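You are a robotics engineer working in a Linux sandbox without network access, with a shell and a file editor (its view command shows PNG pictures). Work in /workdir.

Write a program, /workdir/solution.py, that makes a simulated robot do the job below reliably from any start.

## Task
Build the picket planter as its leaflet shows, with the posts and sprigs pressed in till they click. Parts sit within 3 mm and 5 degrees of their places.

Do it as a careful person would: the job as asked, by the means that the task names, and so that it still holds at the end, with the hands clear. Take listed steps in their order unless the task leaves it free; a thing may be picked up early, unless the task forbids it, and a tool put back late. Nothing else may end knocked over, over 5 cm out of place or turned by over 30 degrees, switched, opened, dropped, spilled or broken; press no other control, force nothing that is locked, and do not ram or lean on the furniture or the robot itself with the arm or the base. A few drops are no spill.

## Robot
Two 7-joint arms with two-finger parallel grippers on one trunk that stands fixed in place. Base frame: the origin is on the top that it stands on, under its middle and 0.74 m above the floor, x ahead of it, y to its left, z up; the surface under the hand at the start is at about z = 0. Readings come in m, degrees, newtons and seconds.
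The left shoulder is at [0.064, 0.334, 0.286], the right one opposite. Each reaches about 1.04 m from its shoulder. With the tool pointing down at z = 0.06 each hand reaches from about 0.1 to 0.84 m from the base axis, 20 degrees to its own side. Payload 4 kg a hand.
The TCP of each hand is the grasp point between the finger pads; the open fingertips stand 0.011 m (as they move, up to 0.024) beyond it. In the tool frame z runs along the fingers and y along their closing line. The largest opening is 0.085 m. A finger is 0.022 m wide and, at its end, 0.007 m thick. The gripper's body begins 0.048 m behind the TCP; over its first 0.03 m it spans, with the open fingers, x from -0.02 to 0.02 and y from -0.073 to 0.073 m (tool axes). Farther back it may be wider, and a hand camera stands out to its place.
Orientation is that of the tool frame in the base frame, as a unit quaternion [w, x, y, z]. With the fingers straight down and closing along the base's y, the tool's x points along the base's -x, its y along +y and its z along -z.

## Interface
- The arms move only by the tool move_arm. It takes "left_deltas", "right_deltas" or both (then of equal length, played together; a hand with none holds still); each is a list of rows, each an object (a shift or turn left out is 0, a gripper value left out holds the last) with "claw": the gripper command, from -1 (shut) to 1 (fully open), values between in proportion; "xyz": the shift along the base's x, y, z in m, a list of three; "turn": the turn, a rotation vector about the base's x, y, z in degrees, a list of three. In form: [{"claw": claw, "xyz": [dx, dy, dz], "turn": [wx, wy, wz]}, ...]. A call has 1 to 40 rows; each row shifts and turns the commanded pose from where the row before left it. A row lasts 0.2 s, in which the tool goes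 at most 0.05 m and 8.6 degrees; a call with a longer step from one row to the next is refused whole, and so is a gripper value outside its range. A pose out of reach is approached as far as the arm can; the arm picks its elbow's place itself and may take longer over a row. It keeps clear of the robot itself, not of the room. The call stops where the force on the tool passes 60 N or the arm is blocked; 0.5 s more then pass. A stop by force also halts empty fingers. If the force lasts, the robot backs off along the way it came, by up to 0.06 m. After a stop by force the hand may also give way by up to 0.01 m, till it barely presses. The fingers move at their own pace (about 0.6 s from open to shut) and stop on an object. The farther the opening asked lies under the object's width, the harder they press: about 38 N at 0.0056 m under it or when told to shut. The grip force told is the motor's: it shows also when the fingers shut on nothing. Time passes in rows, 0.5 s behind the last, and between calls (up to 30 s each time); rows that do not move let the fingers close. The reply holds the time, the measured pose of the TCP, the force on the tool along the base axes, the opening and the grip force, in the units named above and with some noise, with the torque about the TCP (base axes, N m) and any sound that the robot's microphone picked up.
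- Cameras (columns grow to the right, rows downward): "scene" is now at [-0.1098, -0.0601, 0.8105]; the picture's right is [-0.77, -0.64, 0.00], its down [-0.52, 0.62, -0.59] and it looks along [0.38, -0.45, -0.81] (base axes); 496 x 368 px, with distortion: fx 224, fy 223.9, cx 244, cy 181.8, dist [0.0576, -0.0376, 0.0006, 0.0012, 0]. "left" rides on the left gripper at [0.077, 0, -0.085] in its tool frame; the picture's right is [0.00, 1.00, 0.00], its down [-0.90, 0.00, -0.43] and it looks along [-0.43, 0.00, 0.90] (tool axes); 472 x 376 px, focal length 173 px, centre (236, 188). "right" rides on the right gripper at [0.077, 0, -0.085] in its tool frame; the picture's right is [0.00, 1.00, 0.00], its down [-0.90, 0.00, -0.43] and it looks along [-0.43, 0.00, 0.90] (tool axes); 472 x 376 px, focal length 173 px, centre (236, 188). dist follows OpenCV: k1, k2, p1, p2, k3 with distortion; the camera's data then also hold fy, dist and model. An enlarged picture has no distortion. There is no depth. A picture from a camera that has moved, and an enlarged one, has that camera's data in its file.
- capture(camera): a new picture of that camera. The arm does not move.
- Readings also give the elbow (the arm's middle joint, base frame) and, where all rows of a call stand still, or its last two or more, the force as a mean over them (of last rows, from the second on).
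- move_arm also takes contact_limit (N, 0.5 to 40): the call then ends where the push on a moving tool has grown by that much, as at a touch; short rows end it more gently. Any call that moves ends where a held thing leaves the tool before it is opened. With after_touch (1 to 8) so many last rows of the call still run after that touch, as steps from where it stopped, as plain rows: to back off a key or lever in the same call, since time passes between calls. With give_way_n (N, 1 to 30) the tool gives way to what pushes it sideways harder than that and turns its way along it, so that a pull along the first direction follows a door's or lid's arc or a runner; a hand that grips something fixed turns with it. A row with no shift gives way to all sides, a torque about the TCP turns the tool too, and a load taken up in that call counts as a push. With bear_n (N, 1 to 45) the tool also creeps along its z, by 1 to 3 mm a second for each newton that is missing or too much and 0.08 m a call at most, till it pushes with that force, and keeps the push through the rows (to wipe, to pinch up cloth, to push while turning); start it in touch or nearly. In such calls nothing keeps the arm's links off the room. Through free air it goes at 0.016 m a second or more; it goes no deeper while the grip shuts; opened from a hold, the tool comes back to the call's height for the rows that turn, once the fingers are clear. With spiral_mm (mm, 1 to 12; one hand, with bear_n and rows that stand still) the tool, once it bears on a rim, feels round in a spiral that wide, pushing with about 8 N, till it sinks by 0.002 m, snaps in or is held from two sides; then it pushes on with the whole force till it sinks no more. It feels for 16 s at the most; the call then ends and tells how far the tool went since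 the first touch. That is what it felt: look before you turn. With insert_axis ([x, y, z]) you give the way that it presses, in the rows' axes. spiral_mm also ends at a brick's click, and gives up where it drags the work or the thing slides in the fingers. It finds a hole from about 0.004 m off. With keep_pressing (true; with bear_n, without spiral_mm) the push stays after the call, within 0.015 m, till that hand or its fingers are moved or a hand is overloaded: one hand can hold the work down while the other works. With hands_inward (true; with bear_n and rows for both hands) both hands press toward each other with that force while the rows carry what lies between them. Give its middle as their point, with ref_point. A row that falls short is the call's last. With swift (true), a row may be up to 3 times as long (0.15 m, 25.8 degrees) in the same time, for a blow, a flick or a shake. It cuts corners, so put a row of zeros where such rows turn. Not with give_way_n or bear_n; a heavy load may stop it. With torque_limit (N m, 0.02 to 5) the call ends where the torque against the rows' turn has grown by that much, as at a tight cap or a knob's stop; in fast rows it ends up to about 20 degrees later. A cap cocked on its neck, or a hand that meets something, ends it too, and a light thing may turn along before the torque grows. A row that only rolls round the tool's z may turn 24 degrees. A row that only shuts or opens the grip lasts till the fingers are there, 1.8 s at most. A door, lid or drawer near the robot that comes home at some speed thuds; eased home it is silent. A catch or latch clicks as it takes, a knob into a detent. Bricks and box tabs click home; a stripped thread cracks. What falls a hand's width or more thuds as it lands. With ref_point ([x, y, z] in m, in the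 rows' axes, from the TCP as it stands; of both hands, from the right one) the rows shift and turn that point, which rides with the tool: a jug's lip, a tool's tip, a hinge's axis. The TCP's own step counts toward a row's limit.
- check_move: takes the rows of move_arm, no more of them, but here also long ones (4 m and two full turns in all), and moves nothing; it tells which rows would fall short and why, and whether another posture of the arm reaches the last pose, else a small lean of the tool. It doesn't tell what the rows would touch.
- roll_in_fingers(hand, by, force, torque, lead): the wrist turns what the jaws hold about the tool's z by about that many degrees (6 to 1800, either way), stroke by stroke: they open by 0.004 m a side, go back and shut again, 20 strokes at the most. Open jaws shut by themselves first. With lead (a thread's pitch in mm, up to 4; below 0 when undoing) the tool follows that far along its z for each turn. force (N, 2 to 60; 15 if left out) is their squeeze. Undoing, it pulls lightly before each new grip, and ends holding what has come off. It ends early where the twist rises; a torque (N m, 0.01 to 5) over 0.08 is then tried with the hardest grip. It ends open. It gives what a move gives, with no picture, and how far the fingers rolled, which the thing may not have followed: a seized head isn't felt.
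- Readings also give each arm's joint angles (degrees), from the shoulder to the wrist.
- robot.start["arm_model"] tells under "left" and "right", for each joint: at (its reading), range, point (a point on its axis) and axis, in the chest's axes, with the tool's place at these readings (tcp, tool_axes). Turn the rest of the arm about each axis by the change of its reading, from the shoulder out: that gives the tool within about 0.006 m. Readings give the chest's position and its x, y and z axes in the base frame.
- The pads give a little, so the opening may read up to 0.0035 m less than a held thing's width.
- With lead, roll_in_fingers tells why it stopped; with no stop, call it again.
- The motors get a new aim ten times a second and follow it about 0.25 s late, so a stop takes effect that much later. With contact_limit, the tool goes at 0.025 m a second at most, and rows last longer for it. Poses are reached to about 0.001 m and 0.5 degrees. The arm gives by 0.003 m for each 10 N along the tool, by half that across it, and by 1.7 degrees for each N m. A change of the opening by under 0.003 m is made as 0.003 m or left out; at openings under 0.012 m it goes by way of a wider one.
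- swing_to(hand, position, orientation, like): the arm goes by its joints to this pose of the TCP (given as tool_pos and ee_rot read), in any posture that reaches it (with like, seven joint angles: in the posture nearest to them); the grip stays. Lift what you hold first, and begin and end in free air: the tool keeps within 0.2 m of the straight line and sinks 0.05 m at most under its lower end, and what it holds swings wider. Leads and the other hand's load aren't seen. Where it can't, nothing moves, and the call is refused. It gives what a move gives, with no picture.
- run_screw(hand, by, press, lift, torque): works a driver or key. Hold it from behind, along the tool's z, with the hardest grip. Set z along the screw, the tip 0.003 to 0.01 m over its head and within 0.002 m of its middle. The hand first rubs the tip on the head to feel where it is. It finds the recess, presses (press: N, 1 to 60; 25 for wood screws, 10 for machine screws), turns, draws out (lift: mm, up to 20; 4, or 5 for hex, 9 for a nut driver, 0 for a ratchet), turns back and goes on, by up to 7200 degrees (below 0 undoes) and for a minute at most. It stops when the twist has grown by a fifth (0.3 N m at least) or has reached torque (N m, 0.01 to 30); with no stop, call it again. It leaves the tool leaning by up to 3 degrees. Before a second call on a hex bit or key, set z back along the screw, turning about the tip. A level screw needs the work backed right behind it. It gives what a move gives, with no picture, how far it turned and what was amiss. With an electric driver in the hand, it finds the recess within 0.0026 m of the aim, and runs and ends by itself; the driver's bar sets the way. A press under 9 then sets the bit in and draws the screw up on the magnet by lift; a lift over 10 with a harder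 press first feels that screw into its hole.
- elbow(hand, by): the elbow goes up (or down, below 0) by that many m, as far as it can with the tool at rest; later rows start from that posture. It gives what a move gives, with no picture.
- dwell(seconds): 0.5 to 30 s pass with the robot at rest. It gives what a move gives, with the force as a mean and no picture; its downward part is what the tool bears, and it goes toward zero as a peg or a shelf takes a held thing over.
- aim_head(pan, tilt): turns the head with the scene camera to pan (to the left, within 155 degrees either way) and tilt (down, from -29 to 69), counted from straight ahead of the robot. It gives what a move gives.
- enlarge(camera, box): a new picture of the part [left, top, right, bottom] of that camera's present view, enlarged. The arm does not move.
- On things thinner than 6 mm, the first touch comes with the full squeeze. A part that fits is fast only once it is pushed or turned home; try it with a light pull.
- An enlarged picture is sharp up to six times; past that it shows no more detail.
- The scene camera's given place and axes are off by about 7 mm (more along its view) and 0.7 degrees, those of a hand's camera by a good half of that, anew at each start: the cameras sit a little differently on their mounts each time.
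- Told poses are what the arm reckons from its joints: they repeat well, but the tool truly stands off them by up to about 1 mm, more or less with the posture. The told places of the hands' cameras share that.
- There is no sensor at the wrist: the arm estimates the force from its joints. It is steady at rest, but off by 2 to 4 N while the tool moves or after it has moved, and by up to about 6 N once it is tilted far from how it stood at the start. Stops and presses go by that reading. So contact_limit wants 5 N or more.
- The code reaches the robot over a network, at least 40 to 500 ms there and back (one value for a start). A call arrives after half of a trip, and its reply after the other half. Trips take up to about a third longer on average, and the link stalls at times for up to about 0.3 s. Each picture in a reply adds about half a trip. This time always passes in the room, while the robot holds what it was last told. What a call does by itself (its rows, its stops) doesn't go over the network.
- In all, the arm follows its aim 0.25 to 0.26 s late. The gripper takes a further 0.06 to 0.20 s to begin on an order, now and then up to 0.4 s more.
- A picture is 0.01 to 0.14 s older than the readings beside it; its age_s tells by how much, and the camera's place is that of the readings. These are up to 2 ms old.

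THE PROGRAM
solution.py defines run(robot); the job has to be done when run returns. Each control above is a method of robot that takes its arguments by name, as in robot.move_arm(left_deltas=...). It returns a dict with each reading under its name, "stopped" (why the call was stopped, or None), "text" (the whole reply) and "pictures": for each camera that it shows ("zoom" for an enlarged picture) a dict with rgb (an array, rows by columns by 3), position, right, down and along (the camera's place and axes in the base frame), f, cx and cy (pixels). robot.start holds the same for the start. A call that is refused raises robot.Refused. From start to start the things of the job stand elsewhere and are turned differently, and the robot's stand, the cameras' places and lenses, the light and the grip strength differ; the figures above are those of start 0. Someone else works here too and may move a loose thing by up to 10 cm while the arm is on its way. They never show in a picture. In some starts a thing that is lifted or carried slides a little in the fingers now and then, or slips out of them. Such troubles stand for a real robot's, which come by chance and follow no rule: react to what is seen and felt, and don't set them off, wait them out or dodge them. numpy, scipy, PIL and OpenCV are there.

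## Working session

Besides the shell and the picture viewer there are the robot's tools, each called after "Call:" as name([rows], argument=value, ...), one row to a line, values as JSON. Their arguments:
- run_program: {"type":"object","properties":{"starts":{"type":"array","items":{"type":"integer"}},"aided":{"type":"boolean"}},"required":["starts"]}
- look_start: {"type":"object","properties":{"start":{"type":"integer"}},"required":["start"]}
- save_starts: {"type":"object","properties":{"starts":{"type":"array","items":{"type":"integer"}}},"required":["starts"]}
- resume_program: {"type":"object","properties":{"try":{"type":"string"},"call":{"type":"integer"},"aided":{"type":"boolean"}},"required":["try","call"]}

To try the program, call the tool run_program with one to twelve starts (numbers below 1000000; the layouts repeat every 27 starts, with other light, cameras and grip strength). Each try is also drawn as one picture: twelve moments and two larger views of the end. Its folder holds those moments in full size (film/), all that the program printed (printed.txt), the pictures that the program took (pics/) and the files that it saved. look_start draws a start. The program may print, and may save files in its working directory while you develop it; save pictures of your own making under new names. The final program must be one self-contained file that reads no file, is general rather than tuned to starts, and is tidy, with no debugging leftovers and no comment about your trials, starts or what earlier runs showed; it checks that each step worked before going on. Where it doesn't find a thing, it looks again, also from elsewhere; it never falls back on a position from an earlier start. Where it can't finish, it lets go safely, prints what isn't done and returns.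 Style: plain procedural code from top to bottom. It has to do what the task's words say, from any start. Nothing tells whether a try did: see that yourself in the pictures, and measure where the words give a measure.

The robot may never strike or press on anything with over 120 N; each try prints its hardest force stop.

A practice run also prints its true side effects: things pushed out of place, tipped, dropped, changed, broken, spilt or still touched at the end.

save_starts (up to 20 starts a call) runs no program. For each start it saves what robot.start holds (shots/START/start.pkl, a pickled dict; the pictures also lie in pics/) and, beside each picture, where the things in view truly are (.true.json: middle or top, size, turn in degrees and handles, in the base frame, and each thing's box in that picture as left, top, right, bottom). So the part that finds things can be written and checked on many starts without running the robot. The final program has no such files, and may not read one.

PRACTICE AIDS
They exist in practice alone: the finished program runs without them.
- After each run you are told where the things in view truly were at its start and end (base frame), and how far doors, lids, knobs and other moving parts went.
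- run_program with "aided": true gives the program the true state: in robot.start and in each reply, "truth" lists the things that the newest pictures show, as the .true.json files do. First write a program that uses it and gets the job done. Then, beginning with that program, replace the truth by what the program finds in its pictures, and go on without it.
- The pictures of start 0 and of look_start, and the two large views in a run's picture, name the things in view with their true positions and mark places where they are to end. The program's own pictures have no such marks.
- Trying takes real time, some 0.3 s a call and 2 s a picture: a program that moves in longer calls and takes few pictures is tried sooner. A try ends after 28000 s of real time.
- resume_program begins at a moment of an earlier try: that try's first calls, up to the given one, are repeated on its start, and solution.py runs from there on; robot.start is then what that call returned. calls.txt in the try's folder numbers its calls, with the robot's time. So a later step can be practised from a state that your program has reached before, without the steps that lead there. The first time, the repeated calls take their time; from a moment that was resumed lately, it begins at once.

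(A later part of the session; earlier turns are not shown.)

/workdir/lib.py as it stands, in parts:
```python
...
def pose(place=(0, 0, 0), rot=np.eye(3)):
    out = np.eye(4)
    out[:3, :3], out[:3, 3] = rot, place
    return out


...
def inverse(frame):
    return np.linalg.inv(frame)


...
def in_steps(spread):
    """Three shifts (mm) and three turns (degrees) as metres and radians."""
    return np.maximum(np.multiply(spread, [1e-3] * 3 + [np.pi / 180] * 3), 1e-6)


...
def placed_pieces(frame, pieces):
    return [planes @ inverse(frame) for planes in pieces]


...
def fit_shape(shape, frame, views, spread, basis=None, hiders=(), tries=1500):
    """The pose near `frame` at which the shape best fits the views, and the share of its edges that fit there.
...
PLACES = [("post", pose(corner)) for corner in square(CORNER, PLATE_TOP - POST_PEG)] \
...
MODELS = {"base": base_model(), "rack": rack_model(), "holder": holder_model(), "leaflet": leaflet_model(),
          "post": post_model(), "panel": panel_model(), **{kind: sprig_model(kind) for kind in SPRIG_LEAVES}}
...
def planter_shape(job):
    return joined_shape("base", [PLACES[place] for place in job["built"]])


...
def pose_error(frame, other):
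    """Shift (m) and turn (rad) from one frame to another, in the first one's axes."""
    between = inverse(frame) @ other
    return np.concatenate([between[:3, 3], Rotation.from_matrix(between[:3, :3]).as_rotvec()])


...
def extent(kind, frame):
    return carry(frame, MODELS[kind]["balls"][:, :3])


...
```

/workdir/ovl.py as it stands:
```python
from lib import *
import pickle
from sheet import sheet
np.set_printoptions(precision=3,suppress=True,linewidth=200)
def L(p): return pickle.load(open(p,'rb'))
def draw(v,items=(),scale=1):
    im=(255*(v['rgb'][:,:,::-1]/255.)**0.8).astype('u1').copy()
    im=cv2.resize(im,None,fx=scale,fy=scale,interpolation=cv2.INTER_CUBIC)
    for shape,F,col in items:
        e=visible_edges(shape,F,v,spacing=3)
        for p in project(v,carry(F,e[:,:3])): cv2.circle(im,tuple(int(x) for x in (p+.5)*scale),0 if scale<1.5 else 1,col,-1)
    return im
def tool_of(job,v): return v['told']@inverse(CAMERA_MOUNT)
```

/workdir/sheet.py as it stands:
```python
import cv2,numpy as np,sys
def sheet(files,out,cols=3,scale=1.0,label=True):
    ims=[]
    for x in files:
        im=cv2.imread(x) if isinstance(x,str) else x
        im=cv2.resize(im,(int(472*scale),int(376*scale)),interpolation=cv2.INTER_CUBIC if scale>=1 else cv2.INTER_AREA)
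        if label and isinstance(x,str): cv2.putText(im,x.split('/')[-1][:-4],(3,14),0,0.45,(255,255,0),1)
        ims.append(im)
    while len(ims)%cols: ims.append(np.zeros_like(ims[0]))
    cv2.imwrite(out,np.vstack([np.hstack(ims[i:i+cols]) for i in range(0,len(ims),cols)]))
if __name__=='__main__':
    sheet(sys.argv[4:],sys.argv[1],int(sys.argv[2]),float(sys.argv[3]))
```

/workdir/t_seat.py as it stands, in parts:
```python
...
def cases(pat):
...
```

```bash
cd /workdir && cat parts/54_survey.py parts/60_plan.py
```

```text
# ---------------------------------------------------------------- taking stock

OVERVIEW = [(0.45, 0.54), (0.47, 0.18), (0.28, 0.12), (0.08, 0.14), (0.1, 0.5), (0.28, 0.4)]


def new_job(robot):
    start = robot.start
    job = {"robot": robot, "readings": {key: value for key, value in start.items() if key.startswith(HANDS)},
           "arms": {hand: read_arm(start["arm_model"][hand], np.array(start["chest position"])) for hand in HANDS},
           "mount_error": {camera: np.eye(4) for camera in (*HANDS, "scene")}, "held": dict.fromkeys(HANDS), "rng": np.random.default_rng(0),
           "far": 0.685, "base": None, "rack": None, "holder": None, "leaflet": None, "loose": [], "built": [], "failed": [], "troubles": 0, "clicked": False}
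    job["aim"] = {hand: tool_pose(job, hand) for hand in HANDS}
    job["edge"] = table_edge(make_view(job, "scene", start["pictures"]["scene"])) + 0.02
    return job


def overview(job, slant=0):
    """Pictures from above, by the right hand's camera, that together cover the work area."""
    park(job, "left")
    views = []
    for x, y in OVERVIEW:
        centre = (x, job["edge"] + y - 0.02, 0.02)
        swing(job, "right", [joints for _, joints in outlooks(job, "right", patch(centre, 0.17), 0.42, slant=slant)[:5]])
        view = [close_up(job, "right", patch(centre, 0.23))]
        hand = holding_hand(job)
        views += without(view, job["held"][hand]["kind"], held_frame(job, hand)) if hand else view
    return views


def base_views(job):
    views = []
    for hand in ("right", "left"):
        park(job, OTHER[hand])
        for _ in range(3):
            own = [view for view in views if view["camera"] == hand]
            views.append(look_at(job, hand, patch(carry(job["base"], 0.04 * Z), 0.105), 0.33, unlike=own, slant=15))
    return views


def find_kit(job, views):
    """Finds the base, the rack and what stands round them; tells whether all were found."""
    job["base"] = find_base(job, views)
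    if job["base"] is None or not calibrate(job, base_views(job)):
        return False
    for view in views:
        view["frame"] = view["told"] @ job["mount_error"][view["camera"]]
    job["edge"], job["far"] = find_table(job, views)
    leaflet, holder, rack = find_leaflet(job, views), find_holder(job, views), find_rack(job, views, SLOTS)
    if leaflet is None or holder is None or rack is None:
        return False
    job.update(leaflet=leaflet, holder=holder, rack=rack, border=rack[1, 3] + 0.105)
    job["loose"] = [{"kind": kind, "frame": rack @ slot, "slot": slot} for kind, slot in SLOTS]
    return True


def first_survey(job):
    for slant in (0, 0, 20, 30):
        views = overview(job, slant)
        if find_kit(job, views):
            find_loose_parts(job, views)
            return
    raise Trouble("the kit was not found")


def missing_kinds(job):
    """The kinds of the parts that are neither built in, nor held, nor at a known place."""
    kinds = [kind for place, (kind, _) in enumerate(PLACES) if place not in job["built"]]
    for part in job["loose"] + [held for held in job["held"].values() if held]:
        kinds.remove(part["kind"])
    return kinds


def find_again(job, views, name, parts):
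    """The frame of a thing with these parts in it, where it was or else near there; None if it isn't seen."""
    shape, before = joined_shape(name, parts), job[name]
    near = sorted(views, key=lambda view: -lookup(view, patch(before[:3, 3], 0.14))[2].sum())[:4]
    samples = np.vstack([MODELS[name]["samples"]] + [placed_samples(frame, MODELS[kind]["samples"]) * [1, 1, 1, 1, 0.4] for kind, frame in parts])
    steps = table_grid(np.arange(-0.13, 0.131, 0.01), np.arange(-0.13, 0.131, 0.01)).reshape(-1, 3)
    guess, _ = best_fit(views, before @ flat_frames(steps, range(-42, 43, 6)), samples[::2], (8, 8, 0, 0, 0, 5), 3)
    stayed, moved = (fit_shape(shape, start, near, (9, 9, 1, 0, 0, 5)) for start in (before, guess))
    frame, share = moved if moved[1] > stayed[1] + 0.05 else stayed
    return levelled(frame) if share > 0.25 else None


def filled_slots(job, views):
    """The parts that stand in the rack."""
    parts = []
    for kind, slot in SLOTS:
        frame = job["rack"] @ slot
        if colour_scores(views, frame, MODELS[kind]["samples"]) > 0.6:
            parts.append({"kind": kind, "frame": frame, "slot": slot})
    return parts


def find_loose_parts(job, views):
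    for name, parts in (("holder", []), ("rack", [(part["kind"], part["slot"]) for part in job["loose"] if "slot" in part])):
        frame = find_again(job, views, name, parts)
        job[name] = job[name] if frame is None else frame
    job["loose"] = []
    for part in filled_slots(job, views):
        job["loose"] += [part] * (part["kind"] in missing_kinds(job))
    for part in built_parts(job) + job["loose"]:
        views = without(views, part["kind"], part["frame"])
    for kind, frame in find_sprigs(job, views, [kind for kind in missing_kinds(job) if kind in SPRIG_LEAVES]):
        job["loose"].append({"kind": kind, "frame": frame})
        views = without(views, kind, frame)
    for kind in [kind for kind in missing_kinds(job)[::-1] if kind not in SPRIG_LEAVES]:
        frame = lying_white_part(job, views, kind, obstacles(job))
        if frame is not None:
            job["loose"].append({"kind": kind, "frame": frame})
            views = without(views, kind, frame)


def take_stock(job, views):
    """Finds everything anew; tells whether nothing is missing."""
    base = find_again(job, views, "base", [PLACES[place] for place in job["built"]])
    job["base"] = job["base"] if base is None else base
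    find_loose_parts(job, views)
    return base is not None and not missing_kinds(job)


def survey_again(job):
    """Looks over the table again, and once more from other sides if something is still missing."""
    views = overview(job)
    if not take_stock(job, views):
        take_stock(job, views + overview(job, 30))


# ---------------------------------------------------------------- planning grasps
# A grasp holds the tool's pose in the part's frame. Only "final" grasps can put a part into the planter.

def grasp_at(pinch, rot, width, depth, cost, zone, final=False, margin=0.012):
    """Fingers that close to `width` round the pinch point, their tips `depth` beyond it."""
    tool = pose(np.subtract(pinch, (fingertip(width) - depth) * rot[:, 2]), rot)
    return {"tool": tool, "pinch": np.array(pinch), "width": width, "open": width + margin, "cost": cost, "zone": zone, "final": final}


def leaning(lean, sideways=0):
    """The tool's axes when it points at the part's foot, leaning about its closing line."""
    return turn(Y, lean) @ DOWN @ turn(X, sideways)


def lean_cost(lean):
    return (lean / 45) ** 2 + 0.4 * (lean > 0)


def sprig_grasps(kind):
    head, width, depth = SPRIG_LEAVES[kind] + HEAD, 0.031, 0.007
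    if kind == "blossom":
        head, width, depth = head + 0.005, 0.029, 0.009
    grasps = []
    for lean, sideways in [(a, 0) for a in range(-120, 121, 12)] + [(a, b) for a in range(-36, 1, 12) for b in (-12, 12)]:
        rot, sine, final = leaning(lean, sideways), np.sin(np.radians(lean)), -48 <= lean <= 0
        cost = 0.7 * lean_cost(lean) + abs(sideways) / 30 if final else 0.2
        grasps.append(grasp_at(head * Z + 0.004 * sine * rot[:, 0], rot, width, depth + 0.003 * abs(sine), cost, "top", final, 0.014))
    for height in sorted({0.048, SPRIG_LEAVES[kind] - 0.021}):
        for lean in (75, 90, 105, 120, 135, 150):
            grasps += [grasp_at(height * Z, leaning(side * lean), 0.006, 0.008, abs(lean - 95) / 150, "low", margin=0.02) for side in (-1, 1)]
    for lean in (-135, -120, -105, -90, -75, 75, 90, 105, 120, 135):
        grasps += [grasp_at(height * Z, leaning(lean), 0.006, 0.0055, 0.6 + (height < SPRIG_PEG) / 2, "low", margin=0.008)
                   for height in (0.009, 0.044, SPRIG_LEAVES[kind] - 0.014)]
    grasps += [grasp_at(head * Z, leaning(side * lean), width, 0.005, 0.6, "top", margin=0.008) for lean in range(45, 121, 15) for side in (-1, 1)]
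    return grasps


def post_grasps():
    grasps = [grasp_at(0.085 * Z, leaning(lean), 0.018, 0.016, lean_cost(lean), "top", True, 0.01) for lean in range(-40, 31, 10)]
    for lean in (60, 75, 90, 105, 120):
        grasps += [grasp_at(height * Z, leaning(side * angle), 0.018, 0.007, abs(lean - 90) / 100, zone)
                   for side in (-1, 1) for height, zone, angle in ((0.082, "top", lean - 15), (0.03, "low", lean + 15))]
    return grasps


def panel_grasps():
    grasps = [grasp_at((x * np.sign(lean), 0, 0.061), leaning(lean), 0.008, 0.011, lean_cost(lean) + 8 * x, "top", True, 0.012)
              for lean in range(-40, 31, 10) for x in ((0, 0.02, 0.036) if abs(lean) > 15 else (0,))]
    grasps += [grasp_at((0, 0, 0.012), leaning(lean), 0.008, 0.01, 0.1, "low") for lean in (150, 180, 210)]
    for lean in (-25, -12, 0, 12, 25):
        for roll in (0, 180):
            rot = turn(X, lean) @ np.column_stack([Z, X, Y]) @ turn(Z, roll)
            grasps += [grasp_at((0, 0, height), rot, 0.025, 0.0022 - abs(lean) / 9000, 0.1 + abs(lean) / 25, "flat", margin=0.007) for height in (0.036, 0.082)]
    return grasps


def clear_of_part(kind, grasp):
    """Whether the open hand stays off the part; the panel's solids don't show the gaps between its pickets."""
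    return grasp["zone"] == "flat" or gaps(place_balls(grasp["tool"], hand_balls(grasp["open"])), MODELS[kind]["solids"]).min() > 0.001


GRASPS = {kind: [grasp for grasp in grasps if clear_of_part(kind, grasp)] for kind, grasps in
          {"post": post_grasps(), "panel": panel_grasps(), **{kind: sprig_grasps(kind) for kind in SPRIG_LEAVES}}.items()}


def backed(tool, distance):
    return shifted(tool, -distance * tool[:3, 2])


def turns_of(kind):
    return np.array([turned(Z, angle) for angle in MODELS[kind]["turns"]])


def parked_solids(job, hand):
    return arm_solids(job["arms"][hand], PARKED[hand], rough_finger_balls(FULL_OPENING))


def best_option(job, hand, tools, width, way_of, solids, costs=0.0):
    """Among the tool poses, the cheapest at which the fingers have room and the arm can go the way that belongs to it."""
    arm = job["arms"][hand]
    span = np.linalg.norm(tools[:, :3, 3] - 0.3095 * tools[:, :3, 2] - arm["points"][1], axis=1)
    stations = np.stack([tools @ pose(-back * Z) for back in (0, 0.015, 0.04)], 1)
    raised = np.stack([pose(up * Z) @ tools for up in (0, 0.055, 0.11)], 1)
    room = gaps(place_balls(stations, hand_balls(width)), solids + columns(job), 0.01).min((1, 2))
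    berth = gaps(place_balls(raised, hand_balls(width)), columns(job), 0.03).min((1, 2))
    costs = costs + 0.7 * (1 - room / 0.01) ** 2 + (1 - berth / 0.03) ** 2 + 0.2 * np.abs(span - 0.47) / 0.25 + variety(job, 1)
    best = None
    for k in [k for k in np.argsort(costs) if room[k] > 0.001 and berth[k] > -0.008 and 0.23 < span[k] < 0.74][:8]:
        if best is not None and costs[k] > best["cost"] - 0.15:
            break
        way = way_of(tools[k])
        joints, merit = rate_postures(arm, way, solids + parked_solids(job, OTHER[hand]))
        if len(joints) and (best is None or costs[k] + 0.8 * (1 - merit[0]) < best["cost"]):
            best = {"hand": hand, "tool": tools[k], "way": way, "cost": costs[k] + 0.8 * (1 - merit[0])}
    return best


def cheapest(options):
    return min(filter(None, options), key=lambda option: option["cost"], default=None)


def is_upright(part):
    return part["frame"][2, 2] > 0.95


def lift_for(part):
    return 0.11 if part["kind"] in ("post", "panel") else 0.06 if is_upright(part) else 0.09


def pick_option(job, hand, part, grasp, solids):
    tools = part["frame"] @ turns_of(part["kind"]) @ grasp["tool"]
    costs = 2.5 * tools[:, 2, 1] ** 2
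    for tried in job["failed"]:
        costs += 1.5 * np.exp(-(np.linalg.norm(tools[:, :3, 3] - tried[:3, 3], axis=1) / 0.02) ** 2)
    option = best_option(job, hand, tools, grasp["open"], lambda tool: [backed(tool, 0.07), tool, shifted(tool, lift_for(part) * Z)], solids, costs)
    return option and dict(option, grasp=grasp)


def hover_shift(job, place):
    """From a part's place to where it is held while the camera looks: up, and away from the other sprigs or from a near shoulder."""
    kind, frame = PLACES[place]
    if kind in SPRIG_LEAVES:
        return 0.1 * Z + 0.35 * job["base"][:3, :3] @ (frame[:3, 3] * [1, 1, 0])
    away = min(((carry(job["base"], frame[:3, 3]) - arm["points"][0]) * [1, 1, 0] for arm in job["arms"].values()), key=np.linalg.norm)
    return (0.06 if kind == "post" else 0.108) * Z + np.clip(0.15 - np.linalg.norm(away), 0, 0.04) * unit(away)


def place_option(job, hand, place, grasp, solids, grip=None):
    kind, frame = PLACES[place]
    tools = job["base"] @ frame @ turns_of(kind) @ (grasp["tool"] if grip is None else inverse(grip))
    shifts = (hover_shift(job, place), hover_shift(job, place) * Z, -0.008 * Z)
    tools = tools[~crowds_other_arm(job, hand, pose(shifts[0]) @ tools, grasp["width"], 0.02)]
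    option = best_option(job, hand, tools, grasp["open"] - 0.005, lambda tool: [*(shifted(tool, by) for by in shifts), backed(tool, 0.05)], solids)
    return option and dict(option, grasp=grasp)


def press_option(job, place):
    """How the tips of shut fingers can press on the top of a part."""
    kind, frame = PLACES[place]
    pinch = MODELS[kind]["top"] * Z + 0.0035 * Y
    leans = np.array([0, -15, -30])
    tools = np.concatenate([job["base"] @ frame @ turned(Z, spin) @ [grasp_at(pinch, leaning(lean), 0, 0, 0, "top")["tool"] for lean in leans]
                            for spin in range(0, 360, 30)])
    solids = obstacles(dict(job, built=[other for other in job["built"] if other != place]))
    options = [best_option(job, hand, tools, 0, lambda tool: [shifted(tool, 0.05 * Z), shifted(tool, -0.004 * Z)], solids, np.tile(lean_cost(leans), 12))
               for hand in HANDS]
    return cheapest(options)


def rest_option(job, hand):
    """How the held part can be laid, as flat as may be, on a free spot of the table."""
    held, rng, solids = job["held"][hand], job["rng"], obstacles(job)
    model, count = MODELS[held["kind"]], 2500
    others = solids[1:] + [keep_out(job)] + columns(job)
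    for tilt in (88, 60, 30, 0):
        frames = np.tile(np.eye(4), (count, 1, 1))
        frames[:, :3, :3] = spin_matrices(Z, rng.uniform(0, 2 * np.pi, count)) @ turn(X, tilt)
        spots = rng.uniform((0.05, job["edge"] + 0.05, 0), (job["far"] - 0.08, job["border"], 0), (count, 3))
        frames[:, :3, 3] = spots - frames[:, :3, :3] @ model["middle"]
        frames[:, 2, 3] -= (carry(frames[0], model["balls"][:, :3])[:, 2] - model["balls"][:, 3]).min()
        room = gaps(place_balls(frames, model["balls"]), others).min(1)
        costs = 2 * (1 - room / 0.05) ** 2 + 1.5 * np.linalg.norm(spots - (0.35, job["edge"] + 0.4, 0), axis=1)
        best = [k for k in np.argsort(costs) if room[k] > 0.008][:60]
        tools = (frames[best, None] @ turns_of(held["kind"]) @ inverse(held["grip"])).reshape(-1, 4, 4)
        costs = np.repeat(costs[best], len(model["turns"])) + 0.5 * (1 + tools[:, 2, 2]) + 2.5 * tools[:, 2, 1] ** 2
        option = best and best_option(job, hand, tools, held["grasp"]["open"], lambda tool: [shifted(tool, 0.09 * Z), tool, backed(tool, 0.07)], solids, costs)
        if option:
            return option
    return None


def hand_gaps(kind, tool, width, grasp):
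    """For each turn of the part, the room between a hand that holds it and one that comes for the grasp."""
    holder = place_balls(tool, hand_balls(width + 0.012))
    comer = place_balls(np.stack([turns_of(kind) @ backed(grasp["tool"], back) for back in (0, 0.03)], 1), hand_balls(grasp["open"]))
    comer = comer.reshape(len(comer), -1, 4)
    return np.array([(cdist(balls[:, :3], holder[:, :3]) - balls[:, 3:] - holder[:, 3]).min() for balls in comer])


def can_pass(kind, held, grasp):
    return held["zone"] != grasp["zone"] and hand_gaps(kind, held["tool"], held["width"], grasp).max() > 0.006


def passes_between(kind, start, end):
    """The hands and grasps by which a part gets from one option's hold to another's; None if there is no such chain."""
    if start["hand"] != end["hand"]:
        return [end] if can_pass(kind, start["grasp"], end["grasp"]) else None
    if start["grasp"] is end["grasp"]:
        return []
    for middle in sorted(GRASPS[kind], key=lambda grasp: grasp["cost"]):
        if can_pass(kind, start["grasp"], middle) and can_pass(kind, middle, end["grasp"]):
            return [{"hand": OTHER[start["hand"]], "grasp": middle}, end]
    return None


def pick_cost(grasp):
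    return 0.2 if grasp["final"] else grasp["cost"]


def best_route(kind, starts, ends):
    """The cheapest way from one of the holds in `starts` to one in `ends`, as (cost, start, passes, end), or None."""
    routes = []
    for start, end in itertools.product(starts, ends):
        same_hand, same_grasp = start["hand"] == end["hand"], start["grasp"] is end["grasp"]
        extra = 0 if same_hand and same_grasp else (1.8 if same_hand else 1.1) + pick_cost(start["grasp"])
        routes.append((start["cost"] + end["cost"] + end["grasp"]["cost"] + extra, start, end))
    for cost, start, end in sorted(routes, key=lambda route: route[0])[:60]:
        passes = passes_between(kind, start, end)
        if passes is not None:
            return cost, start, passes, end
    return None


def pick_options(job, part, give):
    solids = obstacles(job, part, give)
    grasps = [grasp for grasp in GRASPS[part["kind"]] if grasp["zone"] == "top" or not is_upright(part)]
    return [option for hand in HANDS for grasp in grasps if (option := pick_option(job, hand, part, grasp, solids))]


def place_options(job, place, spared=None):
    solids = obstacles(job, spared)
    grasps = [grasp for grasp in GRASPS[PLACES[place][0]] if grasp["final"]]
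    return [option for hand in HANDS for grasp in grasps if (option := place_option(job, hand, place, grasp, solids))]


def plan_pass(job, giver, grasp):
    """A meeting in free air at which the other hand can take the held part with this grasp.

    Gives the posture of the giving arm, the part's frame and the pose of the taking tool."""
    taker, held, rng = OTHER[giver], job["held"][giver], job["rng"]
    room = hand_gaps(held["kind"], inverse(held["grip"]), held["grasp"]["width"], grasp)
    turns = turns_of(held["kind"])[room > min(0.02, room.max() - 0.002)]
    count = 6000
    frames = np.tile(np.eye(4), (count, 1, 1))
    frames[:, :3, :3] = Rotation.random(count, rng).as_matrix()
    middle = np.clip(job["edge"] + 0.35, -0.22, 0)
    places = rng.uniform((0.3, middle - 0.08, 0.22), (0.45, middle + 0.08, 0.4), (count, 3))
    frames[:, :3, 3] = places - frames[:, :3, :3] @ MODELS[held["kind"]]["middle"]
    tools = {giver: frames @ inverse(held["grip"]), taker: frames @ turns[rng.integers(len(turns), size=count)] @ grasp["tool"]}
    wrists = {hand: tool[:, :3, 3] - 0.33 * tool[:, :3, 2] for hand, tool in tools.items()}
    costs = places[:, 2] + np.maximum(0, 0.4 - (wrists["left"] - wrists["right"])[:, 1]) * 3
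    for hand, wrist in wrists.items():
        span = np.linalg.norm(wrist - job["arms"][hand]["points"][1], axis=1)
        costs += (np.maximum(0, np.abs(span - 0.46) - 0.1) + np.maximum(0, 0.33 - wrist[:, 2]) + np.maximum(0, job["edge"] + 0.12 - wrist[:, 1])) * 6
    costs += np.degrees(Rotation.from_matrix(tools[giver][:, :3, :3] @ tool_pose(job, giver)[:3, :3].T).magnitude()) / 900
    solids, meetings = obstacles(job), []
    for k in np.argsort(costs)[:80]:
        give, take = tools[giver][k], tools[taker][k]
        give_joints, give_merit = rate_postures(job["arms"][giver], [give, backed(give, 0.07)], solids + parked_solids(job, taker), carried_balls(job, giver))
        if len(give_joints):
            best = np.argmin(np.abs(give_joints - joint_angles(job, giver)).sum(1) / 1500 - give_merit)
            giving = arm_solids(job["arms"][giver], give_joints[best], rough_finger_balls(held["grasp"]["open"]))
            take_joints, take_merit = rate_postures(job["arms"][taker], [backed(take, 0.07), take], solids + giving)
            if len(take_joints):
                meetings.append((costs[k] - give_merit[best] - take_merit[0], give_joints[best], frames[k], take))
        if len(meetings) == 8:
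            break
    if not meetings:
        raise Trouble(f"the hands found no place to pass the {held['kind']}")
    return min(meetings, key=lambda meeting: meeting[0])[1:]


# ---------------------------------------------------------------- choosing what to pick up

def part_gap(part, solids, lift=0.0):
    return gaps(place_balls(shifted(part["frame"], lift * Z), MODELS[part["kind"]]["balls"]), solids, 0.1).min()


def part_solids(part):
    return placed_solids(part["frame"], MODELS[part["kind"]]["solids"])


def is_covered(job, part):
    """Whether another loose part lies on this one."""
    solids = [solid for other in job["loose"] if other is not part and not is_upright(other) for solid in part_solids(other)]
    return min(part_gap(part, solids, lift) for lift in (0.015, 0.03, 0.045)) < min(part_gap(part, solids), 0) - 0.004


def in_the_way(job):
    """The loose parts that lie where others are to go."""
    solids = [solid for place, (kind, frame) in enumerate(PLACES) if place not in job["built"]
              for solid in part_solids({"kind": kind, "frame": job["base"] @ frame})]
    return [part for part in job["loose"] if part_gap(part, solids) < 0.004]


def neighbours(job, parts):
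    solids = [solid for part in parts for solid in part_solids(part)]
    return [other for other in job["loose"] if not is_upright(other) and all(other is not part for part in parts) and part_gap(other, solids) < 0.025]


def best_pick(job, part, ends, gives):
    """The best way to pick a part up, with its way into the planter in mind if `ends` are given.

    Where there is no other way, the fingers may brush lying sprigs aside, by one of the `gives` (m)."""
    for level, give in enumerate(gives):
        starts = pick_options(job, part, give)
        route = best_route(part["kind"], starts, ends) if ends else None
        pick = dict(route[1], cost=route[0]) if route else cheapest([dict(start, cost=start["cost"] + pick_cost(start["grasp"]) + 3) for start in starts])
        if pick:
            return dict(pick, part=part, frame=part["frame"], ends=ends, give=give, cost=pick["cost"] + level)
    return None


def choose_pick(job, place):
    """What to pick up next: a part that is in the way, one for this place, or one that hems those in."""
    kind = PLACES[place][0]
    blocking, wanted = in_the_way(job), [part for part in job["loose"] if part["kind"] == kind]
    ends = place_options(job, place)
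    for gives in ((0, 0.004), (0.004, 0.03)):
        for parts in (blocking, neighbours(job, blocking), wanted, neighbours(job, wanted)):
            pick = cheapest(best_pick(job, part, ends if part["kind"] == kind else [], gives)
                            for part in parts if gives[0] or not is_covered(job, part))
            if pick:
                return pick
    raise Trouble(f"no {kind} can be reached" if wanted else f"no {kind} was found")
```

```bash
cd /workdir && cat exp/dev.py && cat t_seat.py && cat rep.py && cat ed.py build.sh
```

```text
# ======== development harness
import pickle, time, os, sys, traceback
np.set_printoptions(precision=4, suppress=True, linewidth=200)
class Spy:
    def __init__(s, robot, calls=0):
        s.r = robot; s.calls = calls; s.start = robot.start; s.Refused = robot.Refused; s.truth = robot.start.get('truth', []); s.spent = {}; s.t = 0
    def __getattr__(s, k):
        f = getattr(s.r, k)
        def g(**a):
            s.calls += 1; t = time.time()
            if k == 'swing_to':
                rd = JOB['job']['readings']; entry = dict(n=s.calls, hand=a['hand'], start=np.array(rd[a['hand'] + '_joint angles']), like=np.array(a['like']), other=np.array(rd[OTHER[a['hand']] + '_joint angles']), end=None); SWINGS.append(entry)
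            try: r = f(**a)
            except s.Refused as e:
                print('   #%d %s REFUSED %s' % (s.calls, k, e), *([entry['start'].round(0), entry['like'].round(0)] if k == 'swing_to' else [])); raise
            finally: s.spent[k] = s.spent.get(k, 0) + time.time() - t
            if k == 'swing_to':
                entry.update(end=np.array(r[a['hand'] + '_joint angles']), stopped=r.get('stopped'), dt=r['time'] - s.t, text=r['text'][:300])
                if np.abs(entry['end'] - entry['like']).max() > 12: print('   #%d OFF' % s.calls, a['hand'], entry['start'].round(0), entry['like'].round(0), entry['end'].round(0))
            s.last = r; s.t = r.get('time', s.t)
            if r.get('pictures') and 'truth' in r: s.truth = r['truth']
            snd = r.get('heard')
            if r.get('stopped') or snd: print('   #%d %s t=%.0f stopped=%s %s' % (s.calls, k, s.t, (r.get('stopped') or '-').replace('the force on the tool changed by as much as was asked', 'touch').split('; the commanded')[0], snd or ''))
            return r
        return g
def snapshot(job, tag=''):
    name = 'job_%d.pkl' % job['robot'].calls
    pickle.dump({k: v for k, v in job.items() if k != 'robot'}, open(name, 'wb'))
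def restore(robot, path):
    job = pickle.load(open(path, 'rb')); job.setdefault('troubles', 0); job['robot'] = Spy(robot, int(path.split('_')[-1][:-4])); JOB['job'] = job
    for h in job['held'].values():
        if h: h.setdefault('troubles', 0)
        if h: h['grasp'] = min(GRASPS[h['kind']], key=lambda g: np.abs(g['tool'] - h['grasp']['tool']).sum() + abs(g['open'] - h['grasp']['open']))
    return job
def state(job, h):
    r = job['readings']; return '%s %s op %.4f gf %.0f F %s M %s' % (h, r[h+'_tool_pos'], r[h+'_opening'], r[h+'_grasp_force'], r[h+'_contact_force'], r[h+'_moment'])
def keep(view, name):
    pickle.dump(dict({k: v for k, v in view.items() if k not in ('colours', 'slopes', 'edge_distance')}, truth=JOB['job']['robot'].truth), open(name + '.pkl', 'wb'))
def fr(F):
    if F is None: return 'None'
    return '%s %s' % ((F[:3, 3] * 1000).round(1), Rotation.from_matrix(F[:3, :3]).as_euler('ZYX', degrees=True).round(1))
JOB = {}; SWINGS = []
CENTRE = {'tall': .0985, 'short': .0795, 'blossom': .0825, 'post': .0525, 'panel': .049, 'base': 0.026}
def truth_of(kind, F):
    c = carry(F, [0, 0, CENTRE[kind]])
    T = [t for t in JOB['job']['robot'].truth if kind in t['name']]
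    if not T: return ''
    t = min(T, key=lambda t: np.linalg.norm(c - t['centre']))
    return 'err %s tilt %s/%.0f' % ((1000 * (c - t['centre'])).round(1), t['tilt'], angle_between(F[:3, 2], Z))
def lean_of(g): return int(round(np.degrees(np.arctan2(-g['tool'][0,2],-g['tool'][2,2]))))
def opt(o): return '%s%s%d/%d' % (o['hand'][0].upper(), o['grasp']['zone'][0], lean_of(o['grasp']), 1000 * o['grasp']['open'])
def trace():
    g = globals(); T0 = time.time()
    def now(): r = JOB['job']['robot']; return '#%d t=%.0f real=%.0f' % (r.calls, r.t, time.time() - T0)
    def wrap(name, after=None, before=None):
        f = g[name]
        def w(*a, **k):
            if before: before(*a, **k)
            t = time.time(); r = f(*a, **k); JOB.setdefault('spent', {}); JOB['spent'][name] = JOB['spent'].get(name, 0) + time.time() - t
            if after: after(r, *a, **k)
            return r
        g[name] = w
    nj = g['new_job']
    def new(robot):
        JOB['job'] = nj(Spy(robot)); return JOB['job']
    g['new_job'] = new
    wrap('close_up', lambda v, job, *a, **k: keep(v, 'v%d' % job['robot'].calls))
    wrap('refit', lambda r, job, part, views, *a, **k: print('  refit #%d' % JOB['job']['robot'].calls, part['kind'], fr(part['frame']), '%.2f' % r, truth_of(part['kind'], part['frame'])))
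    wrap('fit_shape', lambda r, *a, **k: JOB.update(share=r[1]))
    wrap('fit_part', lambda r, *a, **k: JOB.update(share=r[1]))
    wrap('fit_share', lambda r, *a, **k: print('  one view %.2f' % r))
    mg = g['measure_grip']; wrap('creep', lambda r, job, hand, T: print('   creep', ((tool_pose(job, hand) - T)[:3, 3] * 1000).round(1), rotation_between(T[:3, :3], tool_pose(job, hand)[:3, :3]).round(2)))
    def measure(job, hand, views, *a):
        g0 = job['held'][hand]['grip']; r = mg(job, hand, views, *a); h = job['held'][hand]
        print('  grip #%d' % job['robot'].calls, fr(following(h['kind'], np.eye(4), inverse(g0) @ h['grip'])), 'share %.2f op %.4f' % (r, opening(job, hand)), truth_of(h['kind'], held_frame(job, hand)))
        return r
    g['measure_grip'] = measure
    wrap('aim_part', lambda r, job, hand, place: print('  aim', fr(job['base']), '%.2f' % JOB['share'], 'to go', ((r - tool_pose(job, hand))[:3, 3] * 1000).round(1), rotation_between(tool_pose(job, hand)[:3, :3], r[:3, :3]).round(1)))
    wrap('next_step', before=lambda job: snapshot(job))
    wrap('pick_up', before=lambda job, o: print('PICK', now(), o['part']['kind'], opt(o), 'cost %.1f give %.3f' % (o['cost'], o['give']), fr(o['frame'])))
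    wrap('pass_over', before=lambda job, h, gr: print('PASS', now(), opt({'hand': OTHER[h], 'grasp': gr})))
    wrap('set_in', before=lambda job, h, p: print('SET', now(), p, opt(dict(job['held'][h], hand=h))))
    wrap('feel_for_hole', lambda r, job, h: print('  spiral', job['robot'].last['text'].split('since the first touch')[-1][:30]))
    wrap('is_seated', lambda r, job, p, *a: print('  seated', r, '%.2f' % JOB['share'], truth_of(PLACES[p][0], job['base'] @ PLACES[p][1])))
    ls = g['least_squares']
    def lsq(*a, **k):
        r = ls(*a, **k); print('  calib', len(r.fun), 'max res %.1f' % np.abs(r.fun).max()); return r
    g['least_squares'] = lsq
    wrap('lay_down', before=lambda job, h: print('LAY', now(), h))
    wrap('press_from_above', before=lambda job, p: print('PRESS', now(), p))
    wrap('recover', before=lambda job: (snapshot(job), print('RECOVER', now(), state(job, 'left'), state(job, 'right'))))
    def stock(r, job, *a):
        print('STOCK', now(), 'base', fr(job['base']), 'rack', fr(job['rack']), 'holder', fr(job['holder']), 'edge %.3f' % job['edge'], 'missing', missing_kinds(job))
        for p in job['loose']:
            if 'slot' not in p: print('     ', p['kind'], fr(p['frame']))
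    wrap('take_stock', stock); wrap('first_survey', stock)
    for name in ('find_way', 'outlooks', 'choose_pick', 'plan_pass', 'place_options', 'make_view', 'rate_postures', 'find_edges', 'climb'): wrap(name)
def summary():
    pickle.dump(SWINGS, open('swings.pkl', 'wb'))
    job = JOB['job']; r = job['robot']
    print('TIMES robot', {k: round(v) for k, v in r.spent.items()}, 'own', {k: round(v) for k, v in JOB['spent'].items()})
    if r.truth:
        try:
            look_at(job, 'right', patch(carry(job['base'], 0.08 * Z), 0.13), 0.36, slant=20); park(job, 'right')
            print('TRUE base', truth_of('base', job['base']), [truth_of(p['kind'], p['frame']) for p in built_parts(job)])
        except Trouble as e: print(e)
    print('END built', len(job['built']), 'calls', r.calls, 't %.0f' % r.t)
_run = run
def run(robot):
    trace()
    try: _run(robot)
    finally: snapshot(JOB['job']); summary()
def fresh(robot, path):
    job = restore(robot, path); job['robot'].calls = 0
    job['readings'] = {k: v for k, v in robot.start.items() if k.startswith(HANDS)}; job['aim'] = {h: tool_pose(job, h) for h in HANDS}
    return job
def which(robot):
    import glob
    for p in glob.glob('/workdir/shots/*/start.pkl'):
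        s = pickle.load(open(p, 'rb'))
        if np.allclose(s['pictures']['scene']['along'], robot.start['pictures']['scene']['along'], atol=0.004) and np.allclose(s['right_tool_pos'], robot.start['right_tool_pos'], atol=0.002): return int(p.split('/')[-2])
from ovl import *
import glob,re,os,sys
def cases(pat):
  for d in sorted(glob.glob(pat)):
    lines=open(d+'/printed.txt').read().split('\n'); calls=[l.split() for l in open(d+'/calls.txt')]
    for i,l in enumerate(lines):
        m=re.match(r'SET #(\d+) \S+ \S+ (\d+)',l)
        if not m or not 4<=int(m[2])<8: continue
        res=[]
        for l2 in lines[i+1:]:
            if re.match('PICK|SET|RECOVER',l2): end=int(re.search(r'#(\d+)',l2)[1]); break
            if 'aim [' in l2: b=re.findall(r'\[(.*?)\]',l2); base=pose(np.array(b[0].split(),float)/1000,turn(Z,float(b[1].split()[0])))
            if 'seated' in l2: res.append(l2.split()[1])
        if not res: continue
        ns=[n for n in range(int(m[1]),end+1) if os.path.exists(d+'/v%d.pkl'%n)][-2*len(res):]
        job=L(d+'/job_%s.pkl'%m[1]); job['base']=base
        for k,r in enumerate(res): yield d,ns[2*k],job,int(m[2]),[L(d+'/v%d.pkl'%n) for n in ns[2*k:2*k+2]],r
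if __name__=='__main__':
  for d,n,job,place,views,r in cases(sys.argv[1]):
    kind,frame=PLACES[place]; home=job['base']@frame; others=planter_shape(job)
    seen,share=fit_shape(MODELS[kind]["shape"], home, views, (3, 3, 8, 1.5, 4, 1.5), hiders=placed_pieces(job["base"], others["pieces"]), tries=500)
    e=pose_error(home,seen)/in_steps((1,)*6); amiss=np.abs(extent(kind, seen) - extent(kind, home))
    print(d[5:],n,place,r,e.round(1),'%.2f'%share,'z %.1f max %.1f'%(1000*amiss[:,2].mean(),1000*amiss.max()))
import re,sys,glob
for d in sorted(glob.glob(sys.argv[1])):
    out=[]
    for l in open(d+'/printed.txt'):
        l=l.rstrip()
        if m:=re.match(r'PICK (#\d+) \S+ \S+ (\w+) (\S+)',l): out.append('\n  %s %s %s'%(m[1],m[2],m[3]))
        elif m:=re.match(r'PASS \S+ \S+ \S+ (\S+)',l): out.append('>'+m[1])
        elif m:=re.match(r'SET (\S+) \S+ \S+ (\d+)',l): out.append('SET%s'%m[2])
        elif m:=re.match(r'(LAY|PRESS) (\S+)',l): out.append(m[1]+m[2])
        elif l.startswith('Trouble'): out.append('[%s]'%l[9:70])
        elif l.startswith('RECOVER'): out.append(l.split()[1])
        elif 'spiral' in l: out.append('sp')
        elif 'REFUSED' in l: out.append('r')
        elif ' OFF ' in l: out.append('off')
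        elif 'snap' in l: out.append('!')
        elif 'thud' in l: out.append('THUD')
        elif 'stopped=' in l and 'touch' in l: out.append('t'+re.search(r'row (\d+)',l)[1])
        elif 'stopped=' in l and 'sank' not in l: out.append('{%s}'%l.strip()[:110])
        elif 'seated False' in l: out.append('unseated')
        elif l.startswith('STOCK') and 'missing []' not in l: out.append(l[l.index('missing'):])
        elif l.startswith(('END','Not done','The planter','Traceback')): out.append('\n  '+l)
    txt=' '.join(out); txt=re.sub(r'(r ){4,}',lambda m:'r*%d '%(len(m[0])//2),txt)
    print(d,txt.replace(' \n ',' |') if len(sys.argv)>2 else txt)
import glob
def find(name):
    for p in sorted(glob.glob('/workdir/parts/*.py')):
        s = open(p).read(); a = s.find('\ndef %s(' % name)
        if a >= 0:
            b = s.find('\n\n\n', a + 1); b = len(s.rstrip('\n')) if b < 0 else b
            return p, s, a + 1, b
    raise KeyError(name)
def put(name, text):
    p, s, a, b = find(name); open(p, 'w').write(s[:a] + text.strip('\n') + s[b:])
def drop(name):
    p, s, a, b = find(name); open(p, 'w').write(s[:a] + s[b + 3:])
def after(name, text):
    p, s, a, b = find(name); open(p, 'w').write(s[:b] + '\n\n\n' + text.strip('\n') + s[b:])
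def sub(old, new):
    hits = [p for p in sorted(glob.glob('/workdir/parts/*.py')) if old in open(p).read()]
    assert len(hits) == 1 and open(hits[0]).read().count(old) == 1, (old, hits)
    s = open(hits[0]).read(); open(hits[0], 'w').write(s.replace(old, new))
#!/bin/bash
# usage: build.sh [experiment file]
cd /workdir
cat parts/*.py > lib.py
if [ -n "$1" ]; then cat lib.py "$@" > solution.py; else cp lib.py solution.py; fi
python3 -m py_compile solution.py
```

```bash
cd /workdir && cat ovl.py && cat > t_seat2.py <<'EOF'
from t_seat import *
from multiprocessing import Pool
def one(c):
    d,n,job,place,views,r=c
    kind,frame=PLACES[place]; base=job['base']; home=base@frame; planter=planter_shape(job)
    hiders=placed_pieces(home,MODELS[kind]['shape']['pieces']); sh=[]
    for view in views:
        seen,s=fit_shape(planter, base, [view], (3,3,3,0.15,0.15,0.3), base@pose(frame[:3,3]+0.04*Z), hiders, 200)
        sh.append('%.2f %s'%(s,(1000*(seen-base)[:3,3]).round(1)))
        view.update(frame=base@inverse(seen)@view['frame'],hiders=placed_pieces(base,planter['pieces']))
    seen,share=fit_shape(MODELS[kind]["shape"], home, views, (1.5, 1.5, 8, 1, 4, 1), tries=500)
    e=pose_error(home,seen)/in_steps((1,)*6); amiss=np.abs(extent(kind, seen) - extent(kind, home))
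    return ' '.join(map(str,(d[5:],n,place,r,e.round(1),'%.2f'%share,'z %.1f max %.1f'%(1000*amiss[:,2].mean(),1000*amiss.max()),*sh)))
if __name__=='__main__':
  with Pool(4) as p:
    for l in p.imap(one,list(cases(sys.argv[1]))): print(l)
EOF
nproc; time python3 t_seat2.py 'runs/02[68]*'
```

```text
from lib import *
import pickle
from sheet import sheet
np.set_printoptions(precision=3,suppress=True,linewidth=200)
def L(p): return pickle.load(open(p,'rb'))
def draw(v,items=(),scale=1):
    im=(255*(v['rgb'][:,:,::-1]/255.)**0.8).astype('u1').copy()
    im=cv2.resize(im,None,fx=scale,fy=scale,interpolation=cv2.INTER_CUBIC)
    for shape,F,col in items:
        e=visible_edges(shape,F,v,spacing=3)
        for p in project(v,carry(F,e[:,:3])): cv2.circle(im,tuple(int(x) for x in (p+.5)*scale),0 if scale<1.5 else 1,col,-1)
    return im
def tool_of(job,v): return v['told']@inverse(CAMERA_MOUNT)
2
026_start0 243 4 True [ 0.3 -0.5  0.4 -0.1 -0.1 -0.1] 0.79 z 0.4 max 0.6 0.82 [ 0.   0.  -0.6] 0.80 [ 0.1  0.  -0.2]
026_start0 273 5 True [-0.5  0.1  0.4 -0.1 -0.1 -0.4] 0.79 z 0.4 max 0.7 0.76 [-0.5 -0.3  0.6] 0.74 [0.7 0.8 0.1]
026_start0 309 6 True [ 0.3  0.6  0.4  0.  -0.  -0.1] 0.69 z 0.4 max 0.7 0.71 [ 0.  -0.1  0.1] 0.73 [-0.3 -0.  -0.1]
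026_start0 380 7 True [ 0.7 -0.3  0.3 -0.1 -0.1 -0.1] 0.73 z 0.3 max 0.7 0.66 [-0.1  0.3 -1.1] 0.73 [ 1.7 -0.1  0.4]
026_start13 302 4 True [-0.5 -0.4  0.4 -0.1 -0.   0. ] 0.72 z 0.4 max 0.5 0.76 [ 0.4 -0.2 -0.2] 0.75 [-0.5  0.2  0.2]
026_start13 330 5 True [-0.2 -0.3  0.2 -0.  -0.1 -0. ] 0.70 z 0.2 max 0.3 0.74 [ 0.2 -0.7 -0.4] 0.74 [-0.2  0.3  0.1]
026_start13 357 6 True [-0.4 -0.1  0.4 -0.2  0.  -0.1] 0.69 z 0.4 max 0.4 0.78 [ 0.4 -0.2 -0.6] 0.73 [-0.4  0.2  0.3]
026_start13 384 7 True [ 0.4  0.5  0.5  0.2 -0.   0. ] 0.67 z 0.5 max 0.5 0.67 [ 0.2  0.4 -0.9] 0.76 [-0.2 -0.6 -0. ]
026_start7 304 4 True [-0.9  0.1  0.5 -0.3  0.2  0.1] 0.78 z 0.5 max 0.9 0.76 [0.3 0.9 0.2] 0.76 [ 0.  -0.3  0.3]
026_start7 332 5 True [-0.7 -0.3 -0.   0.1  0.3 -0.3] 0.73 z 0.2 max 0.8 0.73 [-0.   0.1 -0.5] 0.74 [ 0.4 -0.9  0.4]
026_start7 363 6 True [-0.5  0.5  0.3 -0.1  0.1 -0. ] 0.75 z 0.3 max 0.6 0.68 [ 0.1  0.9 -1.1] 0.73 [ 0.3 -0.8 -0.4]
026_start7 396 7 True [-0.1  0.5 -0.1  0.3  0.2 -0.1] 0.73 z 0.2 max 0.5 0.66 [-0.6  0.4  0.1] 0.58 [ 0.2 -1.7  0.6]
028_start1 190 4 True [ 0.  -0.3  0.3 -0.3 -0.1 -0.1] 0.77 z 0.3 max 0.5 0.81 [ 0.2  0.2 -0.2] 0.80 [-0.4 -0.1 -0.2]
028_start1 218 5 True [-0.7  0.5  0.4 -0.   0.   0.1] 0.79 z 0.4 max 0.7 0.76 [-0.1  0.8 -0.7] 0.79 [-0.4 -0.2 -0.4]
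028_start1 249 6 True [-0.1  0.5  0.2 -0.1  0.  -0.2] 0.72 z 0.2 max 0.8 0.74 [ 0.3 -0.1 -0.7] 0.72 [-0.4 -0.6  0.2]
028_start1 279 7 True [0.1 0.  0.3 0.2 0.  0.2] 0.69 z 0.3 max 0.4 0.63 [0.4 0.7 0.2] 0.73 [-0.7 -0.   0.3]
028_start19 257 4 True [-0.1  0.2  0.4 -0.2 -0.1  0.1] 0.79 z 0.4 max 0.6 0.82 [-0.3 -0.1 -0.3] 0.78 [ 0.3  0.4 -0.8]
028_start19 287 5 True [ 0.5  0.6  0.5  0.   0.  -0. ] 0.78 z 0.5 max 0.6 0.72 [-0.5 -0.2  0.3] 0.75 [ 0.7  0.  -0.4]
028_start19 315 6 True [ 0.7 -0.1  0.2  0.  -0.1 -0.4] 0.75 z 0.2 max 0.7 0.70 [ 1.  -0.1 -0.1] 0.70 [ 0.4  0.5 -1.3]
028_start19 344 7 True [ 0.4 -0.5  0.3  0.1 -0.1  0.2] 0.75 z 0.3 max 0.8 0.70 [ 0.9  0.7 -0.7] 0.62 [-0.2 -0.2 -0.5]
028_start21 202 4 True [-0.6 -0.1  0.4 -0.2 -0.   0.2] 0.82 z 0.4 max 0.7 0.84 [-0.2  0.2 -0.2] 0.82 [ 0.5 -0.6  0.4]
028_start21 231 5 True [-0.5  0.5  0.5 -0.1  0.1  0. ] 0.81 z 0.5 max 0.7 0.78 [ 0.2  0.5 -0.8] 0.74 [ 0.2 -0.9  0.2]
028_start21 260 6 False [ 0.3  0.3  0.3 -0.   0.1  0.3] 0.75 z 0.3 max 0.5 0.72 [-0.8  0.8 -0.1] 0.69 [ 1.2 -1.2  0.2]
028_start21 269 6 True [ 0.   0.1 -0.6 -0.1  0.4  0.1] 0.65 z 0.6 max 1.1 0.00 [0. 0. 0.] 0.75 [ 0.7 -0.8  0.7]
028_start21 312 7 True [ 0.5  0.   0.3  0.1 -0.2 -0.1] 0.72 z 0.3 max 0.5 0.69 [-0.3  0.1 -0.5] 0.69 [ 0.  -1.5  0.6]
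028_start23 178 4 True [-0.1 -0.3  0.5 -0.2 -0.2 -0.1] 0.75 z 0.5 max 0.6 0.77 [-0.   0.4 -0.3] 0.76 [-0.  -0.1 -0.2]
028_start23 207 5 True [ 0.6 -0.1  0.4 -0.2 -0.1  0.3] 0.82 z 0.4 max 0.7 0.75 [ 0.2  0.  -1. ] 0.72 [-0.7 -0.9  0.5]
028_start23 243 6 False [-0.3  0.6  0.3 -0.1  0.  -0.1] 0.72 z 0.3 max 0.8 0.73 [-0.   0.2 -1.1] 0.75 [-0.5 -1.1  0.3]
028_start23 251 6 True [-0.5  0.6  0.7 -0.   0.2 -0. ] 0.78 z 0.7 max 0.9 0.21 [ 0.2 -0.7  0.6] 0.67 [-0.7 -0.9 -0.2]
028_start23 278 7 True [ 0.7  0.4  0.3  0.2 -0.  -0.2] 0.64 z 0.3 max 0.7 0.59 [ 0.4  0.3 -0.8] 0.73 [-0.3 -1.1 -0.1]
028_start26 174 4 True [-0.7  0.3  0.4 -0.3 -0.   0.1] 0.76 z 0.4 max 0.8 0.84 [ 0.2  0.1 -0. ] 0.77 [ 0.7 -0.1 -0. ]
028_start26 203 5 True [-0.6  0.   0.1  0.   0.   0. ] 0.71 z 0.1 max 0.6 0.70 [-0.3  0.4 -0.1] 0.69 [ 1.1 -0.5  0.2]
028_start26 233 6 True [ 0.1 -0.7  0.3 -0.  -0.  -0.2] 0.68 z 0.3 max 0.9 0.75 [-0.1 -0.1 -0.2] 0.71 [ 0.6 -0.1  0.3]
028_start26 262 7 True [ 0.2 -0.   0.5  0.1 -0.  -0.2] 0.68 z 0.5 max 0.5 0.64 [-0.3  0.4 -0.7] 0.58 [-0.1 -0.2 -0.1]
028_start3 177 4 True [-0.7  0.1  0.4 -0.1  0.1 -0.1] 0.77 z 0.4 max 0.7 0.84 [-0.2  0.1 -0.3] 0.77 [ 0.4 -0.6 -0.2]
028_start3 206 5 True [-0.1  0.7  0.3 -0.   0.   0.1] 0.74 z 0.3 max 0.8 0.71 [-0.3  0.4 -0.2] 0.73 [ 1.  -0.4 -0.2]
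028_start3 235 6 False [ 0.7 -0.3  0.4 -0.  -0.1  0.2] 0.73 z 0.4 max 0.7 0.71 [-0.8  0.5 -0.9] 0.71 [1.  0.1 0.3]
028_start3 244 6 True [-0.1 -0.2  0.6  0.2  0.2  0.1] 0.80 z 0.6 max 0.8 0.00 [0. 0. 0.] 0.73 [1.1 0.  0.6]
028_start3 272 7 True [ 0.1 -0.5  0.6 -0.1  0.1  0.2] 0.77 z 0.6 max 0.8 0.72 [-1.2  0.5 -0.3] 0.74 [ 0.3  0.6 -0.6]
028_start4 213 4 True [-0.3 -0.2  0.3 -0.1 -0.1 -0.3] 0.81 z 0.3 max 0.5 0.76 [ 0.1 -0.  -0.6] 0.75 [-1.9 -0.7  0.5]
028_start4 244 5 True [-0.5  0.2  0.5 -0.1 -0.  -0. ] 0.80 z 0.5 max 0.6 0.76 [ 0.6  0.1 -0.9] 0.74 [-0.7 -0.5 -0.3]
028_start4 272 6 True [ 0.3  0.7  0.3  0.2 -0.  -0.1] 0.74 z 0.3 max 0.8 0.68 [-0.4  0.1 -0.7] 0.71 [-0.7 -0.7  0.7]
028_start4 300 7 True [-0.1 -0.5  0.2 -0.  -0.1 -0.1] 0.73 z 0.2 max 0.7 0.63 [ 0.5  0.3 -0.5] 0.65 [-0.2 -0.8  0.8]
028_start6 219 4 False [-0.2  0.3  0.6 -0.2  0.   0. ] 0.78 z 0.6 max 0.7 0.78 [ 1.6 -1.1 -0.5] 0.83 [-0.3  0.7  0.2]
028_start6 226 4 False [-0.2  0.6 -0.  -0.2 -0.   0. ] 0.76 z 0.0 max 0.9 0.76 [ 1.3 -1.1 -0.4] 0.72 [-0.5  0.5  0.5]
028_start6 232 4 False [-0.2  0.5  0.  -0.2 -0.   0. ] 0.75 z 0.0 max 0.9 0.77 [ 1.4 -1.  -0.6] 0.72 [-0.5  0.4  0.5]
028_start6 296 5 True [ 0.4  0.   0.4 -0.2 -0.2 -0.1] 0.63 z 0.4 max 0.6 0.69 [ 0.5  0.1 -0.8] 0.71 [-0.3  0.7  0.1]
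028_start6 366 6 False [-0.   0.4  0.2  0.1  0.2  0. ] 0.68 z 0.2 max 0.4 0.73 [ 0.9 -0.7 -0.2] 0.67 [-0.8  0.4  0.8]
028_start6 373 6 False [-0.3  0.3 -1.1  0.3  0.1  0.1] 0.79 z 1.1 max 1.3 0.62 [ 0.9 -0.7 -0.1] 0.68 [-1.1  1.4  0.5]
028_start6 379 6 False [-0.3  0.3 -0.9  0.2  0.1  0.1] 0.78 z 0.9 max 1.0 0.62 [ 0.8 -0.8 -0.3] 0.67 [-1.1  1.4  0.4]
028_start6 434 7 True [ 0.7  0.2  0.5 -0.2  0.1  0.1] 0.69 z 0.5 max 0.8 0.59 [ 0.6 -1.1 -0.3] 0.53 [ 0.   0.3 -0.5]
real	0m31.310s
user	1m1.027s
sys	0m0.603s
```

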